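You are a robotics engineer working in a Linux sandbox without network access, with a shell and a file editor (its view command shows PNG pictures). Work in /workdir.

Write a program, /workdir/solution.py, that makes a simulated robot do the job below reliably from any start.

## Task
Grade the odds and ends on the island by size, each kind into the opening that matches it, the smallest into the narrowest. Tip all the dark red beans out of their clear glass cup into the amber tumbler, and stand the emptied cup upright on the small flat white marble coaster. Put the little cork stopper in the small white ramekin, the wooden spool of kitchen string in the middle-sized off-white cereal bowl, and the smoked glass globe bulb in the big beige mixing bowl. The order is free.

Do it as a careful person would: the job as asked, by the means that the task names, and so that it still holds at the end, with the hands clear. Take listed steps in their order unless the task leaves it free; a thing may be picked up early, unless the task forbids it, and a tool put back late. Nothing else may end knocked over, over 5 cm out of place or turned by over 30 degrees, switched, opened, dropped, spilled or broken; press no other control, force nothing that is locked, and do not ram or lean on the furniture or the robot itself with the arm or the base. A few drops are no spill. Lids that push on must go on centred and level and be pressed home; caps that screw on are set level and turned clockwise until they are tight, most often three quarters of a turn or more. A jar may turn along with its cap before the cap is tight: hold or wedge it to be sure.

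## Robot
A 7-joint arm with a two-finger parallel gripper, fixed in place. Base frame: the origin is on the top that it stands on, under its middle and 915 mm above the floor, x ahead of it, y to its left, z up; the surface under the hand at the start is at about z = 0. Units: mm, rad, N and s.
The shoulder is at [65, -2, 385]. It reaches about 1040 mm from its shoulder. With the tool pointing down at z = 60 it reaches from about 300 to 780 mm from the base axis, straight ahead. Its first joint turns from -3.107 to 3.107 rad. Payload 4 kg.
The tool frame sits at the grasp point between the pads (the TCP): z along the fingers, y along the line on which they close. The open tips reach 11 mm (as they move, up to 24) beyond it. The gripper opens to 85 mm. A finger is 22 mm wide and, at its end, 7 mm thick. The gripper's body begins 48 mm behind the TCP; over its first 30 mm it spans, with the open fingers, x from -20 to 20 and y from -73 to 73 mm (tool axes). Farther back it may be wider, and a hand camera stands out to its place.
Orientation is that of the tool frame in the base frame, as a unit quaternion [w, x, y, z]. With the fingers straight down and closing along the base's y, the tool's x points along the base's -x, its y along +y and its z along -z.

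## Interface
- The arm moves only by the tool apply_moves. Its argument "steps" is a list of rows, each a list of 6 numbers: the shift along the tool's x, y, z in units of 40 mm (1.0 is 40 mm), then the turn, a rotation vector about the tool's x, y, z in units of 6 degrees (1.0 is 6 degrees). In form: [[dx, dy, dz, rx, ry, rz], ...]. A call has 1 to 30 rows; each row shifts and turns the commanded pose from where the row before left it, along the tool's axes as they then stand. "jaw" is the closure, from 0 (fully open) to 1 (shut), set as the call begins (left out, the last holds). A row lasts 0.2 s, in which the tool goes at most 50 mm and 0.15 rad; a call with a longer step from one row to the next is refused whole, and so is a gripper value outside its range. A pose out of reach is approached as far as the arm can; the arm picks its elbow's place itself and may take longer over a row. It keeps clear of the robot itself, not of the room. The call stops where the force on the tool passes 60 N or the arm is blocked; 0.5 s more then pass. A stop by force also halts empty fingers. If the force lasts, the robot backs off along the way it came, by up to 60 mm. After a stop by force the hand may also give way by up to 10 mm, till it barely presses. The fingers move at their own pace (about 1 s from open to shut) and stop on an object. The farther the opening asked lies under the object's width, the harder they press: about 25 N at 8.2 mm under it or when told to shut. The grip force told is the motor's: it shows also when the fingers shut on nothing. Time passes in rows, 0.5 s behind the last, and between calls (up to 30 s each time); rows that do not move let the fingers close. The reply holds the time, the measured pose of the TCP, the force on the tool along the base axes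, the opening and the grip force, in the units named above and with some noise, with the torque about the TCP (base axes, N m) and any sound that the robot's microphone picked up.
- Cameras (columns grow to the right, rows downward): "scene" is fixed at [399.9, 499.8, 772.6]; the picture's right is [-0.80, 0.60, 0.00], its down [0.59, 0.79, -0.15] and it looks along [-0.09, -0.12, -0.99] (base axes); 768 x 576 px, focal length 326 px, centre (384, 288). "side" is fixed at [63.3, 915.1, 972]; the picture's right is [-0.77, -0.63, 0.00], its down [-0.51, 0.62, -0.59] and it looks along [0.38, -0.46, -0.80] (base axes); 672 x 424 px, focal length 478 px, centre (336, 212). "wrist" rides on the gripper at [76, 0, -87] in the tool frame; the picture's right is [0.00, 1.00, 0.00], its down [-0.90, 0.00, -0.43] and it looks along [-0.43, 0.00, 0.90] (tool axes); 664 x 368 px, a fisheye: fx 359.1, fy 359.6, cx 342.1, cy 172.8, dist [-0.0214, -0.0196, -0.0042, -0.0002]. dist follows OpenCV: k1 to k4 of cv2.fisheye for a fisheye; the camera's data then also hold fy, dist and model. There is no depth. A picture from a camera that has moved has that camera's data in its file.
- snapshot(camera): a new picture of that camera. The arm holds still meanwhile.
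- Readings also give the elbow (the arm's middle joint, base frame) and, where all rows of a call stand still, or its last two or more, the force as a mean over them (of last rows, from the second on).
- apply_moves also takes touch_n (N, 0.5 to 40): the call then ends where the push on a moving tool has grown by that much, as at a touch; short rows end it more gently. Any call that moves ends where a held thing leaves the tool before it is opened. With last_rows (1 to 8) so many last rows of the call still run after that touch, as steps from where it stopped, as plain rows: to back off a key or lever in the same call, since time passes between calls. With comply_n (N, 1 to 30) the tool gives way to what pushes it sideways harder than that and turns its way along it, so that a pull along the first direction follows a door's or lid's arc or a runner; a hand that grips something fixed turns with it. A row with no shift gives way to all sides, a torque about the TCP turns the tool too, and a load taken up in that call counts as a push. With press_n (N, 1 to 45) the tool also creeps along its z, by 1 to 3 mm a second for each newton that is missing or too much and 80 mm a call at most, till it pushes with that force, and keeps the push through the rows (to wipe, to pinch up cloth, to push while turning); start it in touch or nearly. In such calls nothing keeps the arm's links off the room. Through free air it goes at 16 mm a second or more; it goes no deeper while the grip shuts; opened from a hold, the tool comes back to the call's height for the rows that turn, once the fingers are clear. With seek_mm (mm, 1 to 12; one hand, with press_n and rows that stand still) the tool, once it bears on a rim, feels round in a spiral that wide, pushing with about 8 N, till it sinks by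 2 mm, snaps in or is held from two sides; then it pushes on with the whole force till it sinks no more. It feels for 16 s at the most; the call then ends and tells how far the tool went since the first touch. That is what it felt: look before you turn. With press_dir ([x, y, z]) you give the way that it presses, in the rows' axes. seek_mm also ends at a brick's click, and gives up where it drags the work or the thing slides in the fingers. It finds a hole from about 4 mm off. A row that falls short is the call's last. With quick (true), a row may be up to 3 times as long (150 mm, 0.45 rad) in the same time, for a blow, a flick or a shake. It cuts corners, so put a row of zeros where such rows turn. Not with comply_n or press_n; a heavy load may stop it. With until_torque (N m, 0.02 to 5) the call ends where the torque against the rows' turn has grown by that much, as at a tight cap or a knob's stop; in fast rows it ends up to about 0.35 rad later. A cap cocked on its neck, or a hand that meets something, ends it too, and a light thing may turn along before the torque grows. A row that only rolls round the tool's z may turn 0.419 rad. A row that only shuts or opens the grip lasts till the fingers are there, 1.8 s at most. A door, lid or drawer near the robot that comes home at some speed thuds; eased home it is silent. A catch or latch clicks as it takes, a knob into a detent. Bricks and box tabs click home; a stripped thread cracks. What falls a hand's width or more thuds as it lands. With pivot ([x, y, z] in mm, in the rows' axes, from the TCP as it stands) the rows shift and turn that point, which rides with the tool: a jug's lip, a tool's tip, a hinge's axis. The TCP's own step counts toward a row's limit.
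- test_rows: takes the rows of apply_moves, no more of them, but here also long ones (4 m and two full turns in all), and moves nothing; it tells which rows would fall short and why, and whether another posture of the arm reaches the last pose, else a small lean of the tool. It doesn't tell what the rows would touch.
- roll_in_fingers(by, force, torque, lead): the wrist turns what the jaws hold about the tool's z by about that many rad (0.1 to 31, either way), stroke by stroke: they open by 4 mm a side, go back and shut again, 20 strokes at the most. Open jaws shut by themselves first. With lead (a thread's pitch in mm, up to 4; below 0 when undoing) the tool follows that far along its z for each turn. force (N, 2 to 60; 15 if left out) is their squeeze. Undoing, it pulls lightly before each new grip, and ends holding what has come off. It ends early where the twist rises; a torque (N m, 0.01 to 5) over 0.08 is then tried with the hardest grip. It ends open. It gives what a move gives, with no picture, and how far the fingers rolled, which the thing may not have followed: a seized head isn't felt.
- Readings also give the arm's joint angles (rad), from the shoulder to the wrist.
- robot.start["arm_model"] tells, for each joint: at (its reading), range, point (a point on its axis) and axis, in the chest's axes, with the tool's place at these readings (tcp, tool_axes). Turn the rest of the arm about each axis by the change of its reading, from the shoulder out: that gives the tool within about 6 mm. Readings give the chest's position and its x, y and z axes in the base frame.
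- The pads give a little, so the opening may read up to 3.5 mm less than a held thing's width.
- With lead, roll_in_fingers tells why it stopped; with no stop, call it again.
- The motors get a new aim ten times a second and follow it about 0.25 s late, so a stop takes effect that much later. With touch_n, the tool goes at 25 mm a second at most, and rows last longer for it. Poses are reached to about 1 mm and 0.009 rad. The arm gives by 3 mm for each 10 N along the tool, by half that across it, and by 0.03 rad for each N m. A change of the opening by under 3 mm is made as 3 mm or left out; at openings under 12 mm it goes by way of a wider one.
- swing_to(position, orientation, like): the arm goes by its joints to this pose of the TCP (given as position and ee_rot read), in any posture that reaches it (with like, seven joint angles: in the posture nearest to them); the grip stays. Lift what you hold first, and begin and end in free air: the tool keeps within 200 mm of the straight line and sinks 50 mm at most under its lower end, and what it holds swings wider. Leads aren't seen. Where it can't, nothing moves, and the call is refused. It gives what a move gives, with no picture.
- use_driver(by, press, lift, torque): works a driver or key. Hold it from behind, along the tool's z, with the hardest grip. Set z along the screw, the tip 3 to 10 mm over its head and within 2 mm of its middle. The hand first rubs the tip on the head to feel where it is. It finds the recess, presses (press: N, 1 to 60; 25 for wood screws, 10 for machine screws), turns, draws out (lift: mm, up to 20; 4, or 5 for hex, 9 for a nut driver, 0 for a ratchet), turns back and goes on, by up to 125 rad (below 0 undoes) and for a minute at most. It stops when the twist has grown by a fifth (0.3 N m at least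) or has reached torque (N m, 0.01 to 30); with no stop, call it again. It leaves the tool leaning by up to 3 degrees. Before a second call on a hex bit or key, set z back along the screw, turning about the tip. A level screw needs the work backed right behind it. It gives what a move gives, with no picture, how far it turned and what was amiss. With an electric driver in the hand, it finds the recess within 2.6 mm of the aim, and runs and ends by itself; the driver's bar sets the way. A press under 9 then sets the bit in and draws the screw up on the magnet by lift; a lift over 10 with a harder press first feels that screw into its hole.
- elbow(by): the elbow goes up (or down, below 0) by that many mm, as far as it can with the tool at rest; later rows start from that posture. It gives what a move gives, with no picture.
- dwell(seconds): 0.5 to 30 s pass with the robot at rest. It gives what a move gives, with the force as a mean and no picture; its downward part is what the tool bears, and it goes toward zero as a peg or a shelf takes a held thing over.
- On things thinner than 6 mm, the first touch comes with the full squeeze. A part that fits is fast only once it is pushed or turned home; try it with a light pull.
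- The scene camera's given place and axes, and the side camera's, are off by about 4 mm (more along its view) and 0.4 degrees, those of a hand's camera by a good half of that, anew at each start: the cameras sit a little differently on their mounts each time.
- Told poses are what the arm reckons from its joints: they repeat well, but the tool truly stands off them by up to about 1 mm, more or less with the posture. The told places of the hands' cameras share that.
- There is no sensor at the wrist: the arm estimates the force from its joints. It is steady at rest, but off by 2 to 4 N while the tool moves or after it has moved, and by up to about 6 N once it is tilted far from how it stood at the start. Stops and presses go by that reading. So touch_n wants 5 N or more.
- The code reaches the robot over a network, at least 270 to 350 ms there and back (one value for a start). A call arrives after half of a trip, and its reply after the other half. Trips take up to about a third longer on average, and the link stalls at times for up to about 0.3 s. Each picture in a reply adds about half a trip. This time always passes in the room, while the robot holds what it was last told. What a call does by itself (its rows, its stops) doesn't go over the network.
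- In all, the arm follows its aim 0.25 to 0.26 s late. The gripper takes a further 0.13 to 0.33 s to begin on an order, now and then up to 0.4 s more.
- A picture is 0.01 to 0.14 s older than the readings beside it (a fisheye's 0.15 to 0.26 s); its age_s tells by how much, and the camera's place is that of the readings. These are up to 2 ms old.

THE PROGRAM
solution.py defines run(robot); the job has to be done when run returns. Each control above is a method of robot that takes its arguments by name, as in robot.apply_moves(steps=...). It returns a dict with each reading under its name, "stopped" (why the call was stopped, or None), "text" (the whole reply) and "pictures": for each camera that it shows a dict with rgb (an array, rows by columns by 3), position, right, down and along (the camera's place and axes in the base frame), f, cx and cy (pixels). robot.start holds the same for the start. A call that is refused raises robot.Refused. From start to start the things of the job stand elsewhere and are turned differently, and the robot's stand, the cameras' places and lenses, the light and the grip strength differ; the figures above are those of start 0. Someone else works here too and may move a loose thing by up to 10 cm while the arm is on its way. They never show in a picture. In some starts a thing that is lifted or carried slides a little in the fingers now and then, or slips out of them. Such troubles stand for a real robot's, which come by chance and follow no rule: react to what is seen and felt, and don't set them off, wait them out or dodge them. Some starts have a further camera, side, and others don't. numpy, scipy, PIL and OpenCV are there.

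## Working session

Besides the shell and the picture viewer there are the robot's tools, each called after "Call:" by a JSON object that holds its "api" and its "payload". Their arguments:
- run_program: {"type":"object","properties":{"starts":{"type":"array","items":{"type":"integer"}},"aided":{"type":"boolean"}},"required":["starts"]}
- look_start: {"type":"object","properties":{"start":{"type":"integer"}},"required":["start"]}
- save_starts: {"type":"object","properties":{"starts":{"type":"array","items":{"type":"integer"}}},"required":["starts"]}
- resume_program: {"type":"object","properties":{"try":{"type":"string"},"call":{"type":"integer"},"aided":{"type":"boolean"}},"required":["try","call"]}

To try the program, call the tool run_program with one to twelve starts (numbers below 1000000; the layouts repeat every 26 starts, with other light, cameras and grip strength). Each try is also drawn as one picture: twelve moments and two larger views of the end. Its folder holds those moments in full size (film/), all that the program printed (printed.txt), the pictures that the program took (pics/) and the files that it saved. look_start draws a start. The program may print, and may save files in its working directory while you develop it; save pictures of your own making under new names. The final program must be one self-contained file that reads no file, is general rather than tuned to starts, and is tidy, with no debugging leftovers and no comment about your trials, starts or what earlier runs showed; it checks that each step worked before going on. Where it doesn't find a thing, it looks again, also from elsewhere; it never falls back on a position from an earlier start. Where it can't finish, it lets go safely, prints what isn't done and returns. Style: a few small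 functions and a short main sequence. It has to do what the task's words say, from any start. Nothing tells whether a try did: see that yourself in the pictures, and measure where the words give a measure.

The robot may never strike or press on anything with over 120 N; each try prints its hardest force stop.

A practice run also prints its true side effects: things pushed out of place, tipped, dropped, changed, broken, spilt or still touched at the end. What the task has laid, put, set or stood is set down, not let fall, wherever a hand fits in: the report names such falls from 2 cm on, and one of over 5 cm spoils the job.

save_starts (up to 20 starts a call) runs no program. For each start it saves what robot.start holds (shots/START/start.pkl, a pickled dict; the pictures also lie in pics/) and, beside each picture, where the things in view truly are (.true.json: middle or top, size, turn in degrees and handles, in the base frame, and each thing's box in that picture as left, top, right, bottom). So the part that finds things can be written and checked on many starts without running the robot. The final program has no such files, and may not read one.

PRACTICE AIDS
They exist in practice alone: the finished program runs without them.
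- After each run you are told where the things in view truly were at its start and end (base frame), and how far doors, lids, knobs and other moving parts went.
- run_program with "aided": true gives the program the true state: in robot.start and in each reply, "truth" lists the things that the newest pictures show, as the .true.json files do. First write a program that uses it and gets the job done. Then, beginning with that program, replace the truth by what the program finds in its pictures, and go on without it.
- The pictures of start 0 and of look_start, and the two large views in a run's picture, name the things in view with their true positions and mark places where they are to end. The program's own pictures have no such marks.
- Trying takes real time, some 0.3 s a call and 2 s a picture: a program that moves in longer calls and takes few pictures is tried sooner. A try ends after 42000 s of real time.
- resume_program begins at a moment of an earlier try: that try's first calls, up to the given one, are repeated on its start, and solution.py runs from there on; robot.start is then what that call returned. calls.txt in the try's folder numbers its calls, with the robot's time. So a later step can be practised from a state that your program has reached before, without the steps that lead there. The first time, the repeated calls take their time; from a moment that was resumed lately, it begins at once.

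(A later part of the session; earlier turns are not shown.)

View /workdir/v/a.png

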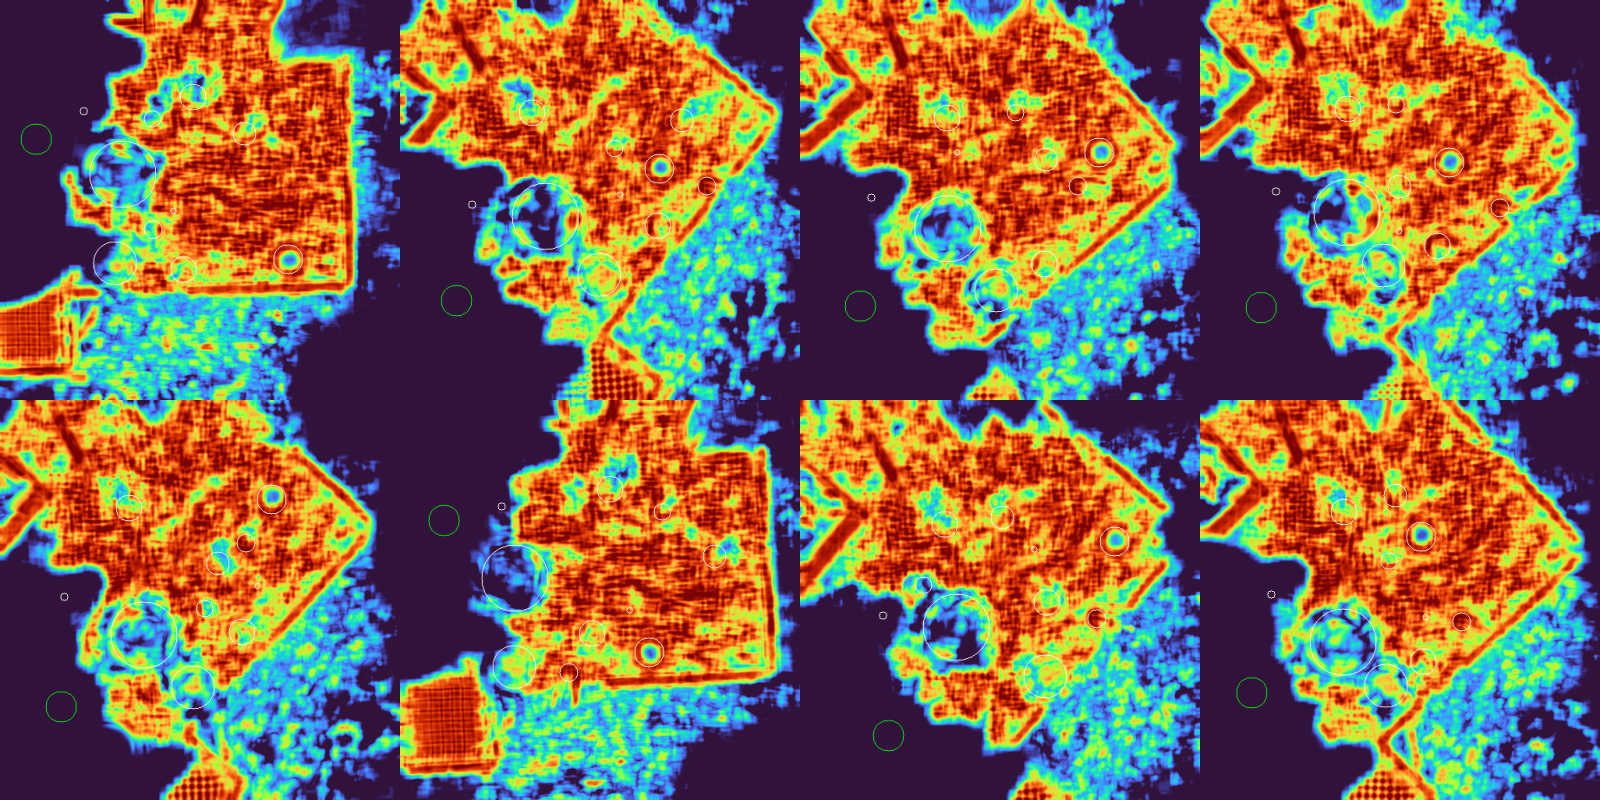

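```bash
cd /workdir; ls; cat src/a_head.py src/b_geom.py src/c_arm.py src/d_sight.py; cat build.py
```

```text
__pycache__
aided_full.py
build.py
core.py
data.py
dv.py
e1.py
e2.py
ev1.py
kin.py
mont.py
motion.py
mount.pkl
ov.py
pics
plans.py
pourplan.py
runs
sh.py
shots
sight.py
solution.py
src
start0
summ.py
t1.py
t2.py
t3.py
t4.py
t5.py
tr.py
v
"""Grade the bulb, the spool and the cork into their bowls, and tip the beans into the tumbler."""

import copy
from collections import namedtuple

import cv2
import numpy as np
from scipy.optimize import least_squares
from scipy.spatial.transform import Rotation

deg = np.radians
UP = np.array([0.0, 0.0, 1.0])

CUP, TUMBLER, COASTER = "bean cup", "amber tumbler", "coaster"
CORK, SPOOL, BULB = "cork", "spool", "bulb"
RAMEKIN, CEREAL, MIXING = "ramekin", "cereal bowl", "mixing bowl"

# The radius and height (mm) of each thing's top edge, the height at which its colour shows best,
# its lightness, yellowness and redness against the marble, and the least score that counts as seen.
Kind = namedtuple("Kind", "radius height level colour least")
KINDS = {
    CUP: Kind(38.5, 100, 40, ((-9, -0.4), (-0.3, 0.2), (0.06, 9)), 0.15),
    TUMBLER: Kind(31, 100, 100, ((-0.9, -0.1), (0.14, 0.9), (0.04, 0.5)), 0.2),
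    SPOOL: Kind(29.5, 60, 60, ((-0.35, 0.15), (0.14, 0.4), (0.025, 0.11)), 0.25),
    MIXING: Kind(108.5, 90, 60, ((-0.3, 0.25), (-0.03, 0.1), (-0.02, 0.035)), 0.25),
    CEREAL: Kind(71.5, 60, 60, ((-0.2, 0.4), (-0.2, -0.02), (-0.03, 0.03)), 0.25),
    RAMEKIN: Kind(44.5, 40, 40, ((-0.25, 0.4), (-0.2, -0.025), (-0.03, 0.03)), 0.25),
    COASTER: Kind(48, 8, 8, ((0.02, 0.6), (-0.25, -0.04), (-0.06, 0.04)), 0.25),
    BULB: Kind(44, 42, 42, ((-9, -0.2), (-0.05, 0.3), (-0.15, -0.015)), 0.15),
    CORK: Kind(11.5, 34, 34, ((-0.5, 0.1), (0.08, 0.32), (0.055, 0.18)), 0.2),
}
WOOD = ((-0.5, 0.2), (0.07, 0.4), (0.0, 0.12))
DARK = ((-9, -0.3), (-9, 0.0), (-9, 9))
BULB_TILT = deg(19)
BULB_NECK = ((-96, 12), (-75, 12), (-68, 12.5), (-60, 15), (-52, 20))
# ---------------------------------------------------------------- geometry

def turn(axis, angle):
    """Rotation matrices about one axis, for one angle or an array of them."""
    angle = np.asarray(angle, float)
    vectors = angle.reshape(-1, 1) * np.asarray(axis, float)
    return Rotation.from_rotvec(vectors).as_matrix().reshape(angle.shape + (3, 3))


def yaw(angle):
    return turn((0, 0, 1), angle)


def nod(angle):
    return turn((0, 1, 0), angle)


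def roll(angle):
    return turn((1, 0, 0), angle)


def spin(axes):
    """Rotation vectors of rotation matrices."""
    return Rotation.from_matrix(axes.reshape(-1, 3, 3)).as_rotvec().reshape(axes.shape[:-1])


def heading(angle):
    return np.stack([np.cos(angle), np.sin(angle), 0 * angle], -1)


def aim(bearing, pitch):
    """Tool axes with the fingers along a bearing, dipped by pitch, and the camera on top."""
    return yaw(bearing) @ nod(np.pi / 2 + np.asarray(pitch)) @ yaw(np.pi)


def frame(place=(0, 0, 0), axes=np.eye(3)):
    pose = np.zeros(np.broadcast_shapes(np.shape(place)[:-1], axes.shape[:-2]) + (4, 4))
    pose[..., :3, :3], pose[..., :3, 3], pose[..., 3, 3] = axes, place, 1
    return pose


def raised(pose, by):
    return frame(pose[..., :3, 3] + by * UP, pose[..., :3, :3])


def backed(pose, by):
    return pose @ frame((0, 0, -by))


def carried(pose, points):
    return points @ np.swapaxes(pose[..., :3, :3], -1, -2) + pose[..., None, :3, 3]


def grid(centre, half, step):
    line = step * np.arange(-np.ceil(half / step), np.ceil(half / step) + 1)
    return np.stack([*np.meshgrid(centre[0] + line, centre[1] + line), np.zeros((len(line),) * 2)], -1)


def apart(a, b):
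    """Level distance between places."""
    return np.linalg.norm(a[..., :2] - b[..., :2], axis=-1)


def unit(vectors):
    return vectors / np.linalg.norm(vectors, axis=-1, keepdims=True)
def tip_reach(opening):
    return 24 - 13 * (opening / 85) ** 3


def hand_balls(opening):
    """Balls (x, y, z, radius in the tool frame) that cover the hand and the wrist."""
    half, tip = opening / 2, tip_reach(opening)
    side = [(x, half + 3, z, 5) for x in (-7, 7) for z in (tip - 4, tip - 16, tip - 28)]
    side += [(0, half + 10, tip - 45, 14), (0, 0.45 * half + 42, -55, 14), (0, 55, -80, 16),
             (0, 0.4 * half + 14, -60, 19), (55, 28, -160, 22), (-43, 9, -93, 12), (-43, 9, -114, 12)]
    middle = [(0, 0, -105, 38), (80, 0, -94, 23), (55, 0, -160, 22), (0, 0, -285, 48), (0, 0, -315, 52)]
    middle += [(0, 0, z, 41) for z in range(-135, -260, -30)]
    return np.array(side + [(x, -y, z, r) for x, y, z, r in side] + middle, float)


# ---------------------------------------------------------------- pictures

class View:
    """A picture as lightness, yellowness and redness against the marble, less what some balls hide."""

    def __init__(self, picture, hiding=()):
        self.lens, self.on_hand = picture, "dist" in picture
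        self.pose = frame(picture["position"], np.array([picture["right"], picture["down"], picture["along"]]).T)
        rgb = cv2.GaussianBlur(picture["rgb"].astype(np.float32), (0, 0), 0.7)
        clear = (cv2.blur(rgb, (9, 9)).max(2) > 6).astype(np.uint8)
        for ball in hiding:
            ray = ball[:3] - self.pose[:3, 3]
            if unit(ray) @ self.pose[:3, 2] > 0.3:
                size = picture["f"] * np.arcsin(min(ball[3] / np.linalg.norm(ray), 1))
                cv2.circle(clear, self.pixels(ball[:3]).astype(int).tolist(), int(size), 0, -1)
        red, green, blue = np.moveaxis(np.log(rgb + 10), -1, 0)
        tones = np.dstack([(red + green + blue) / 3, green - blue, red - 1.3 * green + 0.3 * blue])
        tones -= np.median(tones[clear > 0], 0)
        self.layers = np.dstack([tones, cv2.erode(clear, np.ones((9, 9)))]).astype(np.float32)

    def moved(self, pose):
        view = copy.copy(self)
        view.pose = pose
        return view

    def pixels(self, points):
        lens = self.lens
        x, y, z = np.moveaxis(((points - self.pose[:3, 3]) @ self.pose[:3, :3]).astype(np.float32), -1, 0)
        scale = 1 / np.maximum(z, 1)
        if self.on_hand:
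            out = np.hypot(x, y) + 1e-6
            angle = np.minimum(np.arctan2(out, z), 1.3)
            scale = angle * np.polyval(np.float32([*lens["dist"][::-1], 1]), angle * angle) / out
        return np.stack([lens["cx"] + lens["f"] * x * scale, lens["cy"] + lens.get("fy", lens["f"]) * y * scale], -1)

    def sample(self, points):
        """The tones at a sheet of points, and which of them are in sight."""
        layers = cv2.remap(self.layers, self.pixels(points).astype(np.float32), None, cv2.INTER_LINEAR)
        return layers[..., :3], layers[..., 3]


def likeness(tones, colour):
    """How well tones lie within a colour's ranges, from 0 to 1."""
    low, high = np.float32(colour).T
    return np.clip(0.5 + np.minimum(tones - low, high - tones) / np.float32([0.12, 0.04, 0.024]), 0, 1).prod(-1)


def spread(layer, kernel):
    return cv2.filter2D(layer, -1, kernel, borderType=cv2.BORDER_CONSTANT)


def ring_match(view, places, step, radius, height):
    """How much of a level circle round each place shows as an edge, and how much of it is in sight."""
    x, y, _ = np.moveaxis(grid((0, 0), radius + 2.5 * step, step), -1, 0)
    ring, doubled = np.exp(-((np.hypot(x, y) - radius) / step) ** 2), 2 * np.arctan2(y, x)
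    ring /= ring.sum()
    tones, seen = view.sample(places + height * UP)
    gx, gy = (cv2.Sobel(tones * np.float32([1, 1.5, 2]), -1, *order, scale=1 / 8) for order in ((1, 0), (0, 1)))
    seen = cv2.erode(seen, np.ones((3, 3)))
    scale = seen / ((gx * gx + gy * gy).sum(-1) + 0.012 ** 2)
    match = spread((gx * gx - gy * gy).sum(-1) * scale, ring * np.cos(doubled))
    match += spread((2 * gx * gy).sum(-1) * scale, ring * np.sin(doubled))
    if not view.on_hand:
        match = cv2.dilate(match, np.ones((5, 5)))
    return match, spread(seen, ring)


def colour_match(view, places, step, radius, height, colour):
    """How much of a level disc round each place has a colour, and how much of it is in sight."""
    disc = np.float32(apart(grid((0, 0), radius, step), 0 * UP) < radius)
    tones, seen = view.sample(places + height * UP)
    return [spread(layer, disc / disc.sum()) for layer in (likeness(tones, colour) * seen, seen)]


def evidence(views, kind, places, step):
    """For each place, the share of a thing's top edge and of its colour that the views show there."""
    edge, edge_seen, colour, colour_seen = sum(
        (1 if view.on_hand else 0.4) * np.array([
            *ring_match(view, places, step, kind.radius, kind.height),
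            *colour_match(view, places, step, 0.8 * kind.radius, kind.level, kind.colour)])
        for view in views)
    doubt = 0.15 * np.sqrt(len(views))
    return np.maximum(edge, 0) / (edge_seen + doubt), colour / (colour_seen + doubt)


def summit(score, places):
    """The highest score, and the middle of the peak that has it."""
    top = np.unravel_index(score.argmax(), score.shape)
    weight = np.maximum(score - 0.85 * score[top], 1e-9) * (apart(places, places[top]) < 5)
    return float(score[top]), np.tensordot(weight, places, 2) / weight.sum()


def search(views, kind, centre, reach, step, taken=()):
    """The likeliest place for a thing within reach of a centre, outside the circles (place, radius) taken."""
    places = grid(centre, reach + kind.radius + 4 * step, step)
    edge, colour = evidence(views, kind, places, step)
    score = edge * (0.15 + colour) * (apart(places, centre) < reach)
    for place, radius in taken:
        score[apart(places, place) < radius + kind.radius - 8] = 0
    return summit(score, places)


def pinpoint(views, kind, near, reach=12):
    """How well a thing's top edge shows close to a place, and exactly where."""
    step = np.clip(min(np.linalg.norm(view.pose[:3, 3] - near - kind.height * UP) for view in views) / 330, 0.4, 1.3)
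    places = grid(near, reach + kind.radius + 4 * step, step)
    edge, seen = sum(np.array(ring_match(view, places, step, kind.radius, kind.height)) for view in views)
    return summit(edge / (seen + 0.15) * (apart(places, near) < reach), places)


def camera_offset(views, places):
    """The error in the hand camera's mounting that makes its views agree on where the rims are."""
    sightings = []
    for view in views:
        for name in places.keys() - {BULB}:
            score, place = pinpoint([view], KINDS[name], places[name], 15)
            if score > 0.4:
                sightings.append((name, view.pose, place + KINDS[name].height * UP))
    if len(sightings) < 10:
        return np.eye(4)
    names, poses, rims = map(np.array, zip(*sightings))
    rays = np.einsum("nij,ni->nj", poses[:, :3, :3], rims - poses[:, :3, 3])
    same = names[:, None] == names

    def offset(values):
        return frame(values[:3], turn(values[3:], 1 / 500))

    def misses(values):
        cameras = poses @ offset(values)
        lines = np.einsum("nij,nj->ni", cameras[:, :3, :3], rays)
        points = cameras[:, :3, 3] + lines * ((rims - cameras[:, :3, 3]) / lines)[:, 2:]
        return np.r_[(points - same @ points / same.sum(1, keepdims=True)).ravel(), values / 2.5]

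    return offset(least_squares(misses, np.zeros(6), loss="soft_l1").x)


def bulb_outline(view, poses):
    """For poses of the bulb (origin in the globe, cap along -x), how well its globe and its neck stand out."""
    centre, axis = poses[:, None, :3, 3], poses[:, None, :3, 0]
    ray = unit(centre - view.pose[:3, 3])
    across = unit(np.cross(axis, ray))
    angles, lengths = deg(np.linspace(-125, 125, 36))[:, None], np.linspace(-94, -54, 11)[:, None]
    outward = np.cos(angles) * np.cross(ray, across) + np.sin(angles) * across
    sides = np.concatenate([side * across + 0 * lengths for side in (1, -1)], 1)
    neck = centre + np.r_[lengths, lengths] * axis + np.interp(np.r_[lengths, lengths], *zip(*BULB_NECK)) * sides
    scores = []
    for points, normals in ((centre + KINDS[BULB].radius * outward, outward), (neck, sides)):
        (inside, seen), (outside, also_seen) = (view.sample(points + gap * normals) for gap in (-2, 2))
        contrast = np.tanh((inside - outside) @ np.float32([-1, 1, 0]) / 0.15)
        scores.append((contrast * seen * also_seen).sum(1) / ((seen * also_seen).sum(1) + 4))
    return scores


def bulb_pose(views, near, reach=18):
    """How well the bulb's outline shows close to a place, and the pose that fits it."""
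    bearing = 0.0
    for half, step, swing, count in ((reach, 3, np.pi, 90), (4, 1, 0.15, 21)):
        places = grid(near, half, step).reshape(-1, 1, 3) + KINDS[BULB].height * UP
        poses = frame(places, yaw(bearing + np.linspace(-swing, swing, count)) @ nod(-BULB_TILT)).reshape(-1, 4, 4)
        globe, neck = np.mean([bulb_outline(view, poses) for view in views], 0)
        best = np.argmax(globe + neck)
        near, bearing = poses[best, :3, 3], np.arctan2(poses[best, 1, 0], poses[best, 0, 0])
    return min(globe[best], neck[best]), poses[best]


def tall_clutter(views, centre):
    """Tubes round whatever wooden or dark stands higher than the things of the job."""
    places, tops = grid(centre, 700, 10), 0
    for height, top in ((125, 190), (200, 450)):
        samples = [view.sample(places + height * UP) for view in views]
        solid = sum(np.maximum(likeness(tones, WOOD), likeness(tones, DARK)) * seen for tones, seen in samples)
        seen = sum(seen for _, seen in samples)
        full = cv2.morphologyEx(np.uint8(solid > 0.75 * seen + 0.6), cv2.MORPH_OPEN, np.ones((4, 4)))
        tops = np.where(full & (height == 125 or tops > 0), top, tops)
    cells = zip(places[::4, ::4].reshape(-1, 3), cv2.dilate(np.float32(tops), np.ones((4, 4)))[::4, ::4].ravel())
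    return [(x, y, 0, 30, top) for (x, y, _), top in cells if top]
import glob
open('/workdir/core.py','w').write('\n\n\n'.join(open(f).read().rstrip() for f in sorted(glob.glob('/workdir/src/*.py')))+'\n')
```

```bash
cd /workdir; cat motion.py plans.py aided_full.py
```

```text
import cv2
import numpy as np
from scipy.spatial.transform import Rotation

UP = np.array([0.0, 0.0, 1.0])
SWING_HEIGHT = 300
deg = np.radians


# ---------------------------------------------------------------- geometry

def turn(axis, angle):
    """Rotation matrices about one axis, for one angle or an array of them."""
    angle = np.asarray(angle, float)
    vectors = angle.reshape(-1, 1) * np.asarray(axis, float)
    return Rotation.from_rotvec(vectors).as_matrix().reshape(angle.shape + (3, 3))


def yaw(angle):
    return turn((0, 0, 1), angle)


def nod(angle):
    return turn((0, 1, 0), angle)


def roll(angle):
    return turn((1, 0, 0), angle)


def spin(axes):
    """Rotation vectors of rotation matrices."""
    return Rotation.from_matrix(axes.reshape(-1, 3, 3)).as_rotvec().reshape(axes.shape[:-1])


def heading(angle):
    return np.stack([np.cos(angle), np.sin(angle), 0 * angle], -1)


def aim(bearing, pitch):
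    """Tool axes with the fingers along a bearing, dipped by pitch, and the camera on top."""
    return yaw(bearing) @ nod(np.pi / 2 + np.asarray(pitch)) @ yaw(np.pi)


def frame(place=(0, 0, 0), axes=np.eye(3)):
    pose = np.zeros(np.broadcast_shapes(np.shape(place)[:-1], axes.shape[:-2]) + (4, 4))
    pose[..., :3, :3], pose[..., :3, 3], pose[..., 3, 3] = axes, place, 1
    return pose


def raised(pose, by):
    return frame(pose[..., :3, 3] + by * UP, pose[..., :3, :3])


def backed(pose, by):
    return pose @ frame((0, 0, -by))


def carried(pose, points):
    return points @ np.swapaxes(pose[..., :3, :3], -1, -2) + pose[..., None, :3, 3]


def tip_reach(opening):
    return 24 - 13 * (opening / 85) ** 3


def hand_balls(opening):
    """Balls (x, y, z, radius in the tool frame) that cover the hand and the wrist."""
    half, tip = opening / 2, tip_reach(opening)
    side = [(x, half + 3, z, 5) for x in (-7, 7) for z in (tip - 4, tip - 16, tip - 28)]
    side += [(0, half + 10, tip - 45, 14), (0, 0.45 * half + 42, -55, 14), (0, 55, -80, 16),
             (0, 0.4 * half + 14, -60, 19), (55, 28, -160, 22), (-43, 9, -93, 12), (-43, 9, -114, 12)]
    middle = [(0, 0, -105, 38), (80, 0, -94, 23), (55, 0, -160, 22), (0, 0, -285, 48), (0, 0, -315, 52)]
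    middle += [(0, 0, z, 41) for z in range(-135, -260, -30)]
    return np.array(side + [(x, -y, z, r) for x, y, z, r in side] + middle, float)


def gaps(points, radii, obstacles):
    """Least distance from balls to upright tubes (x, y, inner radius, outer radius, top)."""
    least = np.full(points.shape[:-2], 1000.0)
    for x, y, inner, outer, top in obstacles:
        out = np.hypot(points[..., 0] - x, points[..., 1] - y)
        across, above = np.maximum(out - outer, inner - out if inner else -outer), points[..., 2] - top
        away = np.hypot(np.maximum(across, 0), np.maximum(above, 0)) + np.minimum(np.maximum(across, above), 0)
        least = np.minimum(least, (away - radii).min(-1))
    return least


# ---------------------------------------------------------------- the arm

class Arm:
    """The robot's moves, with a model of its joints to try a move out before making it."""

    def __init__(self, robot):
        self.robot, self.state = robot, robot.start
        model = robot.start["arm_model"]
        points = np.array(model["point"])
        self.shoulder = np.array([*points[0][:2], points[1][2]]) + robot.start["chest position"]
        self.upper = np.linalg.norm(points[3] - points[1])
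        self.fore = np.linalg.norm(points[5] - points[3])
        self.hand = np.linalg.norm(model["tcp"] - points[5])
        self.limits = np.array(model["range"])

    @property
    def pose(self):
        w, x, y, z = self.state["ee_rot"]
        return frame(self.state["position"], Rotation.from_quat([x, y, z, w]).as_matrix())

    @property
    def angles(self):
        return np.array(self.state["joint angles"])

    def bearing(self, place):
        return np.arctan2(place[1] - self.shoulder[1], place[0] - self.shoulder[0])

    def posture(self, pose):
        """Elbow-up joint angles for tool poses."""
        x, y, z = np.moveaxis(pose[..., :3, 3] - self.hand * pose[..., :3, 2] - self.shoulder, -1, 0)
        cosine = (x * x + y * y + z * z - self.upper ** 2 - self.fore ** 2) / (2 * self.upper * self.fore)
        base, bend = np.arctan2(y, x), np.arccos(np.clip(cosine, -1, 0.999))
        lean = np.arctan2(np.hypot(x, y), z) - np.arctan2(np.sin(bend), self.upper / self.fore + np.cos(bend))
        wrist = np.swapaxes(yaw(base) @ nod(lean + bend), -1, -2) @ pose[..., :3, :3] @ yaw(np.pi)
        sign = np.where(wrist[..., 2, 0] > 0, -1, 1)
        twist = -np.arctan2(sign * wrist[..., 1, 2], sign * wrist[..., 0, 2])
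        flex = sign * np.arccos(np.clip(wrist[..., 2, 2], -1, 1))
        last = -np.arctan2(sign * wrist[..., 2, 1], -sign * wrist[..., 2, 0])
        return np.stack([base, lean, 0 * lean, bend, twist, flex, last], -1)

    def chain(self, angles):
        """The tool's pose, and each joint's place and axis."""
        lengths = (0, 0, self.upper, 0, self.fore, 0, self.hand)
        directions = np.array([UP, (0, 1, 0), -UP, (0, 1, 0), -UP, (0, 1, 0), -UP])
        place, axes, places, lines = np.zeros(angles.shape[:-1] + (3,)) + self.shoulder, np.eye(3), [], []
        for k, (length, direction) in enumerate(zip(lengths, directions)):
            axes = axes @ turn(direction, angles[..., k])
            places.append(place)
            lines.append(axes @ direction)
            place = place + length * axes[..., 2]
        return frame(place, axes @ yaw(np.pi)), np.stack(places, -2), np.stack(lines, -2)

    def follow(self, angles, paths):
        """The joint angles along paths (paths x steps x 4 x 4) when the joints move as little as they can."""
        trail, misses = [], []
        for goal in np.swapaxes(paths, 0, 1):
            for _ in range(4):
                pose, places, lines = self.chain(angles)
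                miss = np.c_[(goal - pose)[:, :3, 3] / 300, spin(goal[:, :3, :3] @ np.swapaxes(pose[:, :3, :3], 1, 2))]
                rates = np.concatenate([np.cross(lines, pose[:, None, :3, 3] - places) / 300, lines], -1)
                step = rates @ np.linalg.solve(np.swapaxes(rates, 1, 2) @ rates + 1e-3 * np.eye(6), miss[..., None])
                angles = angles + np.clip(step[..., 0], -0.4, 0.4)
            trail.append(angles)
            misses.append(300 * np.linalg.norm(miss, axis=1))
        return np.stack(trail, 1), np.max(misses, 0)

    def merit(self, paths, balls, obstacles, start=None):
        """A score for each path, roughly the room left round the arm in mm; below 0 it cannot be taken."""
        start = self.posture(paths[:, 0]) if start is None else np.tile(start, (len(paths), 1))
        trail, miss = self.follow(start, paths)
        places = self.chain(trail)[1]
        forearm = [places[..., 5, :] + k * (places[..., 3, :] - places[..., 5, :]) for k in np.linspace(0.2, 1, 5)]
        points = np.concatenate([carried(paths, balls[:, :3]), np.stack(forearm, -2)], -2)
        radii = np.r_[balls[:, 3], [52] * len(forearm)]
        above_top = (points[..., 2] - radii)[..., radii > 10].min(-1)
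        room = np.minimum(gaps(points, radii, obstacles), above_top).min(-1)
        slack = np.minimum(trail - self.limits[:, 0], self.limits[:, 1] - trail).min((1, 2))
        slack = np.minimum(slack, trail[..., 3].min(-1) - 0.15)
        off_column = np.linalg.norm((places[..., 5, :2] - self.shoulder[:2]), axis=-1).min(-1) - 130
        sag = np.maximum(420 - places[..., 3, 2].min(-1), 0)
        score = np.min([room, 10 + 0.25 * room, 150 * slack, 14 + 20 * slack, off_column], 0)
        return np.minimum(score, 22) - 10 * np.maximum(miss - 2, 0) - (sag / 90) ** 2

    def glide(self, poses, step=40.0, twist=0.12, **options):
        """Take the tool through poses in straight rows; False if it was stopped on the way."""
        rows, here = [], self.pose
        for goal in np.reshape(poses, (-1, 4, 4)):
            shift, rotation = (goal - here)[:3, 3], spin(here[:3, :3].T @ goal[:3, :3])
            count = int(np.ceil(max(np.linalg.norm(shift) / step, np.linalg.norm(rotation) / twist, 1e-6)))
            for k in range(count):
                axes = here[:3, :3] @ turn(rotation, k / count)
                rows.append(np.r_[shift @ axes / 40, np.degrees(rotation) / 6] / count)
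            here = goal
        for first in range(0, len(rows), 30):
            self.state = self.robot.apply_moves(steps=np.array(rows[first:first + 30]).tolist(), **options)
            if self.state["stopped"]:
                return False
        return True

    def arc(self, goal, height, count=12):
        """A way to the goal: up to a height, round the base, and down."""
        ends = [frame(axes=yaw(-self.bearing(pose[:3, 3]))) @ frame(-self.shoulder) @ pose for pose in (self.pose, goal)]
        share = np.linspace(0, 1, count)
        bearings = np.interp(share, (0, 1), (self.bearing(self.pose[:3, 3]), self.bearing(goal[:3, 3])))
        axes = ends[0][:3, :3] @ turn(spin(ends[0][:3, :3].T @ ends[1][:3, :3]), share)
        places = ends[0][:3, 3] + share[:, None] * (ends[1] - ends[0])[:3, 3]
        way = frame(self.shoulder) @ frame(axes=yaw(bearings)) @ frame(places, axes)
        way[:, 2, 3] = np.maximum(way[:, 2, 3], height)
        return np.concatenate([[(way[0] + self.pose) / 2], way, [(way[-1] + goal) / 2, goal]])

    def travel(self, goal, balls, obstacles, step=45.0):
        """Go to the goal on the lowest arc that keeps clear."""
        heights = np.arange(100, 460, 40)
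        ways = np.array([self.arc(goal, height) for height in heights])
        scores = self.merit(ways, balls, obstacles, self.angles)
        self.last = scores.round(1)
        way = ways[np.argmax(scores - 0.02 * heights)]
        kept, last = [], self.pose
        for k in range(1, len(way) - 2):
            far = np.linalg.norm((way[k] - last)[:3, 3]) > 60 or np.linalg.norm(spin(last[:3, :3].T @ way[k, :3, :3])) > 0.2
            if far or (k in (1, len(way) - 3) and abs((way[k] - (last if k == 1 else goal))[2, 3]) > 5):
                kept.append(last := way[k])
        return self.glide(kept + [goal], step=step)

    def lift_elbow(self):
        if abs(self.angles[2]) > 0.45:
            self.state = self.robot.elbow(by=300)

    def swing(self, pose, like=None):
        x, y, z, w = Rotation.from_matrix(pose[:3, :3]).as_quat().tolist()
        like = self.posture(pose) if like is None else like
        self.state = self.robot.swing_to(position=pose[:3, 3].tolist(), orientation=[w, x, y, z], like=like.tolist())

    def reach(self, goal, obstacles):
        """Take the empty hand to the goal, untwisting the wrist high up if it would arrive wound up."""
        like = self.posture(goal)
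        arrival = self.follow(self.angles[None], self.arc(goal, 0)[None])[0][0, -1]
        if np.abs(arrival[4:]).max() > 2.2 and np.abs(arrival - like).max() > 1.5:
            high = raised(goal, max(SWING_HEIGHT - goal[2, 3], 0))
            self.glide(raised(self.pose, max(SWING_HEIGHT - self.pose[2, 3], 0)))
            like = self.follow(like[None], np.linspace(goal, high, 6)[None])[0][0, -1]
            try:
                self.swing(high, like); print('swung',like.round(1))
            except self.robot.Refused:
                print('swing refused')
        done = self.travel(goal, hand_balls(85), obstacles)
        self.lift_elbow()
        return done

    def jaws(self, opening):
        self.state = self.robot.apply_moves(steps=[[0.0] * 6], jaw=float(np.clip(1 - opening / 85, 0, 1)))
        return self.state["opening"]
from motion import *
CUP,TUMBLER,COASTER,CORK,RAMEKIN,SPOOL,CEREAL,BULB,MIXING='bean cup','amber tumbler','marble coaster','cork stopper','ramekin','kitchen string spool','cereal bowl','smoked globe bulb','mixing bowl'
SIZES={CUP:(0,39,100),TUMBLER:(0,31,100),COASTER:(0,48,8),CORK:(0,13,34),RAMEKIN:(36,45,41),SPOOL:(0,30,60),CEREAL:(58,72,61),MIXING:(92,110,91),BULB:(0,46,90),'slotted wooden block':(0,105,170)}
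FLOOR={RAMEKIN:6,CEREAL:7,MIXING:8,COASTER:8}
OPEN={CORK:50,SPOOL:85,BULB:80,CUP:85}
RELEASE={CORK:36,SPOOL:74,BULB:78,CUP:85}
WIDTH={CORK:24,SPOOL:60,BULB:61,CUP:75}
def obst(W,skip=()): return [(*W[n][:2,3],*SIZES[n]) for n in W if n not in skip]
def load_balls(name,grip):
    if name==CUP: B=[(0,0,36,37),(0,0,65,38)]+[(30*np.cos(a),30*np.sin(a),z,9) for a in np.arange(8)*np.pi/4 for z in (8,92)]
    if name==CORK: B=[(0,0,10,10),(0,0,24,10)]
    if name==SPOOL: B=[(22*np.cos(a),22*np.sin(a),z,9) for a in np.arange(8)*np.pi/4 for z in (8,52)]
    if name==BULB: B=[(0,0,0,9),(-40,0,0,9)]+[(36*np.cos(a),36*np.sin(a),0,9) for a in np.arange(8)*np.pi/4]+[(0,0,-36,9)]
    B=np.array(B,float); return np.c_[carried(np.linalg.inv(grip),B[:,:3]),B[:,3]]
def pick_path(G): return np.stack([backed(G,d) for d in (130,90,45,0)]+[raised(G,60),raised(G,120)],-3)
def place_path(P): return np.stack([raised(P,120),raised(P,60),P,backed(P,40),backed(P,80)],-3)
OFFS=deg(np.arange(-90,91,10))
BULB_TILT=deg(19)
def grips(name):
    """tool pose in the thing's frame, penalty"""
    if name==CORK: return [(backed(frame((0,0,23),aim(0,deg(p))),11),abs(p-75)/10) for p in (90,80,70,60,50,40)]
    if name==SPOOL: return [(frame((0,0,40),aim(0,deg(p))),abs(p-75)/10) for p in (90,80,70,60,50,40)]
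    if name==BULB:
        out=[]
        for p in (-6,2,10,18):
            for r in range(-20,21,4):
                g=frame((-52,0,0),roll(deg(r))@aim(0,deg(90+p)))
                rest=frame((0,0,42),nod(-BULB_TILT))@g
                tips=carried(rest,np.array([(x,y,0) for x in (-11,11) for y in (-47,47)],float))
                depth=min((tips[:,2].min()-3)/-rest[2,2],13)
                if depth>4: out.append((backed(g,18-depth),(13-depth)/2+abs(p-2)/8))
        return out
def rests(arm,name,bowl,W,grip):
    c=W[bowl][:3,3]+FLOOR[bowl]*UP
    if name==BULB:
        offs=deg(np.arange(-150,151,15)); P=[];pen=[]
        unroll=roll(-np.arctan2(grip[1,2],-grip[2,2]))
        for t in (18,12,6):
            P.append(frame(c,yaw(arm.bearing(c)+offs))@frame((28,0,42),nod(-deg(t))@unroll)); pen.append(np.abs(offs)+(18-t)/3)
        return np.concatenate(P),np.concatenate(pen)
    return frame(c,yaw(arm.bearing(c)+OFFS)),2*np.abs(OFFS)
def plan_place(arm,name,bowl,W,grip):
    P,pen=rests(arm,name,bowl,W,grip); P=P@grip
    m=arm.merit(place_path(P),hand_balls(RELEASE[name]),obst(W,(name,)+((bowl,) if bowl==COASTER else ())))-pen
    return m.max(),P[m.argmax()]
def plan_pick(arm,name,W,grip):
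    if name==BULB: G=(W[name]@grip)[None]; pen=0; ob=obst(W)
    else: G=frame(W[name][:3,3],yaw(arm.bearing(W[name][:3,3])+OFFS))@grip; pen=2*np.abs(OFFS); ob=obst(W,(name,))
    if name==BULB: ob=obst(W,(name,))
    m=arm.merit(pick_path(G),hand_balls(OPEN[name]),ob)-pen
    return m.max(),G[m.argmax()]
def plan_grade(arm,name,bowl,W):
    res=[]
    for g,pen in grips(name):
        a,G=plan_pick(arm,name,W,g)
        if a<-5: continue
        b,P=plan_place(arm,name,bowl,W,g)
        res.append((min(a,b)+.2*(a+b)-pen,g,G,a,b,pen))
    return max(res,key=lambda r:r[0])
def pour_path(tumbler,grip,side,toward,tilts,short=10,gap=5):
    tilts=np.asarray(tilts,float)
    axes=yaw(toward)@nod(tilts)@yaw(-side)
    rise=gap+np.maximum(45/np.tan(np.maximum(tilts,.3)),-2)
    lip=np.array([*tumbler[:2],100])-short*heading(toward)+rise[:,None]*UP
    return frame(lip-axes@(39*heading(side)+100*UP),axes)@grip
def plan_pour(arm,W,grip):
    tum=W[TUMBLER][:3,3]
    opts=[(s*side,arm.bearing(tum)+o+s*side,1.5*abs(o)+2*abs(side-deg(80))) for s in (1,-1) for side in deg([50,65,80,90]) for o in OFFS]
    paths=np.array([pour_path(tum,grip,s,t,deg([45,60,75,90,105,122])) for s,t,_ in opts])
    m=arm.merit(paths,hand_balls(75),obst(W,(CUP,)))
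    L=load_balls(CUP,grip); m=np.minimum(m,gaps(carried(paths,L[:,:3]),L[:,3],obst(W,(CUP,TUMBLER))).min(-1))-np.array([o[2] for o in opts])
    return m.max(),opts[m.argmax()][:2]
GRIPS=[(15,45,1),(20,45,.5),(25,48,0),(30,48,0),(35,55,1),(40,60,2),(45,65,3),(50,70,4),(55,75,5)]
def plan_beans(arm,W):
    res=[]
    for p,h,pen in GRIPS:
        g=frame((-2,0,h),aim(0,deg(p)))
        a,G=plan_pick(arm,CUP,W,g); b,P=plan_place(arm,CUP,COASTER,W,g); c,o=plan_pour(arm,W,g)
        res.append((min(a,b,c)+.1*(a+b+c)-pen,g,G,a,b,c,p,np.degrees(o[0]),np.degrees(o[1]-o[0]-arm.bearing(W[TUMBLER][:3,3]))))
    return max(res,key=lambda r:r[0])
def from_truth(things,W):
    for t in things:
        n=t['name']; c=np.array(t['centre'],float)
        if n==BULB:
            b=deg(t['yaw']-7); W[n]=frame(c+21*heading(b)-2*UP,yaw(b)@nod(-BULB_TILT))
        elif n in SIZES: W[n]=frame(c-t['size'][2]/2*UP)
    return W
if __name__=='__main__':
    import pickle,json,glob,time,types
    for s in range(26):
        d=pickle.load(open(f'shots/{s}/start.pkl','rb')); W={}
        for f in glob.glob(f'shots/{s}/pics/*.true.json'): from_truth(json.load(open(f))['things'],W)
        arm=Arm(types.SimpleNamespace(start=d)); t=time.time(); print(s,end=' ')
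        for n,b in ((CORK,RAMEKIN),(SPOOL,CEREAL),(BULB,MIXING)):
            r=plan_grade(arm,n,b,W); print('|',np.round(r[3:]),end=''); W[n]=W[b]
        print('|',np.round(plan_beans(arm,W)[3:]),round(time.time()-t,1))
import sys,os,pickle,time
sys.path.insert(0,'/workdir')
from plans import *
def run(robot):
    sys.stdout=open('log.txt','w',buffering=1)
    W=from_truth(robot.start['truth'],{})
    arm=Arm(robot); shots=[]; TT={t['name']:t for t in robot.start['truth']}
    def log(tag,goal=None):
        s=arm.state; e=''
        if goal is not None: e=str((arm.pose[:3,3]-goal[:3,3]).round(1))
        known=('t','position','ee_rot','force','mean force','torque','opening','grip_force','joint angles','elbow','chest position','chest axes',"joints allow a turn about the tool's z of")
        print(tag,s['t'],e,'F',s['force'],'open',s['opening'],s['grip_force'],np.round(s['joint angles'],1),[l[:150] for l in s['text'].split('\n') if l.split(':')[0] not in known and 'as was asked' not in l and l[-5:]!='row 1'])
    def shot(n,cams=('wrist',),hold=None):
        for c in cams:
            r=robot.snapshot(camera=c); r['arm']=arm.state; shots.append((n,c,r))
            for t in r['truth']:
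                if t['name'] in TT and t['name']!=hold and not n.endswith('open') and np.linalg.norm(np.subtract(t['centre'],TT[t['name']]['centre']))>3: print('   MOVED',n,TT[t['name']]['centre'],t)
                TT[t['name']]=t
            from_truth([t for t in r['truth'] if t['name']!=hold],W)
    def balls(name,g): return np.r_[hand_balls(WIDTH[name]),load_balls(name,g)]
    def pick(name,plan):
        for k in range(3):
            r=plan(); g,G=r[1:3]; c=W[name].copy(); print(name,np.round(r[3:],1))
            arm.reach(backed(G,150),obst(W)); log('hover',backed(G,150)); shot(name+' hover')
            if np.abs(W[name]-c).max()>3: continue
            arm.glide(backed(G,65),step=30,jaw=1-OPEN[name]/85); log('pre'); shot(name+' pre')
            if np.abs(W[name]-c).max()>3: arm.glide(backed(G,150)); continue
            arm.glide(G,step=12); log('at',G); shot(name+' at')
            if np.abs(W[name]-c).max()>3: arm.glide(backed(G,150)); continue
            arm.jaws(WIDTH[name]-13); log('shut',G); shot(name+' shut')
            arm.glide(raised(G,130),step=20); log('lift',raised(G,130)); shot(name+' lift',hold=name)
            return g
    def place(name,bowl,g):
        for k in range(3):
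            m,P=plan_place(arm,name,bowl,W,g); c=W[bowl].copy()
            arm.travel(raised(P,120),balls(name,g),obst(W,(name,)),step=35); arm.lift_elbow(); log('over',raised(P,120)); shot(name+' over',hold=name)
            if np.abs(W[bowl]-c).max()>3: continue
            arm.glide(raised(P,12),step=20); log('down'); shot(name+' down',hold=name)
            arm.glide(raised(P,-8),step=1.5,touch_n=5); log('touch',P)
            arm.jaws(RELEASE[name]); log('open',P); shot(name+' open')
            arm.glide([backed(arm.pose,50),backed(arm.pose,130)],step=20); log('away'); shot(name+' away',('wrist','scene'))
            return
    try:
        b=np.mean([arm.bearing(W[n][:3,3]) for n in W if 'block' not in n])
        arm.swing(frame(arm.shoulder*[1,1,0]+520*heading(b)+380*UP,aim(b,deg(60)))); log('home')
        for db,r,z,p in ((-.5,430,380,75),(0,430,380,75),(.5,430,380,75),(.33,650,330,48),(-.33,650,330,48)):
            arm.travel(frame(arm.shoulder*[1,1,0]+r*heading(b+db)+z*UP,aim(b+db,deg(p))),hand_balls(85),obst(W)); log('survey'); shot('survey')
        shot('survey',[c for c in robot.start['pictures'] if c!='wrist'])
        for name,bowl in ((BULB,MIXING),(SPOOL,CEREAL),(CORK,RAMEKIN)):
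            g=pick(name,lambda:plan_grade(arm,name,bowl,W)); place(name,bowl,g)
        g=pick(CUP,lambda:plan_beans(arm,W))
        m,(side,to)=plan_pour(arm,W,g)
        path=lambda t:pour_path(W[TUMBLER][:3,3],g,side,to,deg(t))
        up=path([0.])[0]; up[2,3]=g[2,3]+135
        arm.travel(up,balls(CUP,g),obst(W,(CUP,)),step=35); arm.lift_elbow(); log('up',up); shot('up',hold=CUP)
        arm.glide(raised(path([22,45]),15),step=15,twist=.07); arm.lift_elbow(); log('45'); shot('45',hold=CUP)
        arm.glide(path([55,65,75]),step=12,twist=.04); arm.lift_elbow(); log('75'); shot('75',hold=CUP)
        for t0 in range(75,120,15):
            pp=path(np.arange(t0+.5,t0+15.1,.5)); arm.glide(pp); log(t0+15,pp[-1]); shot(str(t0+15),hold=CUP)
        arm.glide([raised(pp[-1],20),*raised(path([90,60,30]),30),up]); log('back'); shot('back',hold=CUP)
        place(CUP,COASTER,g)
    finally:
        pass
        pickle.dump(shots,open('shots.pkl','wb'))
```

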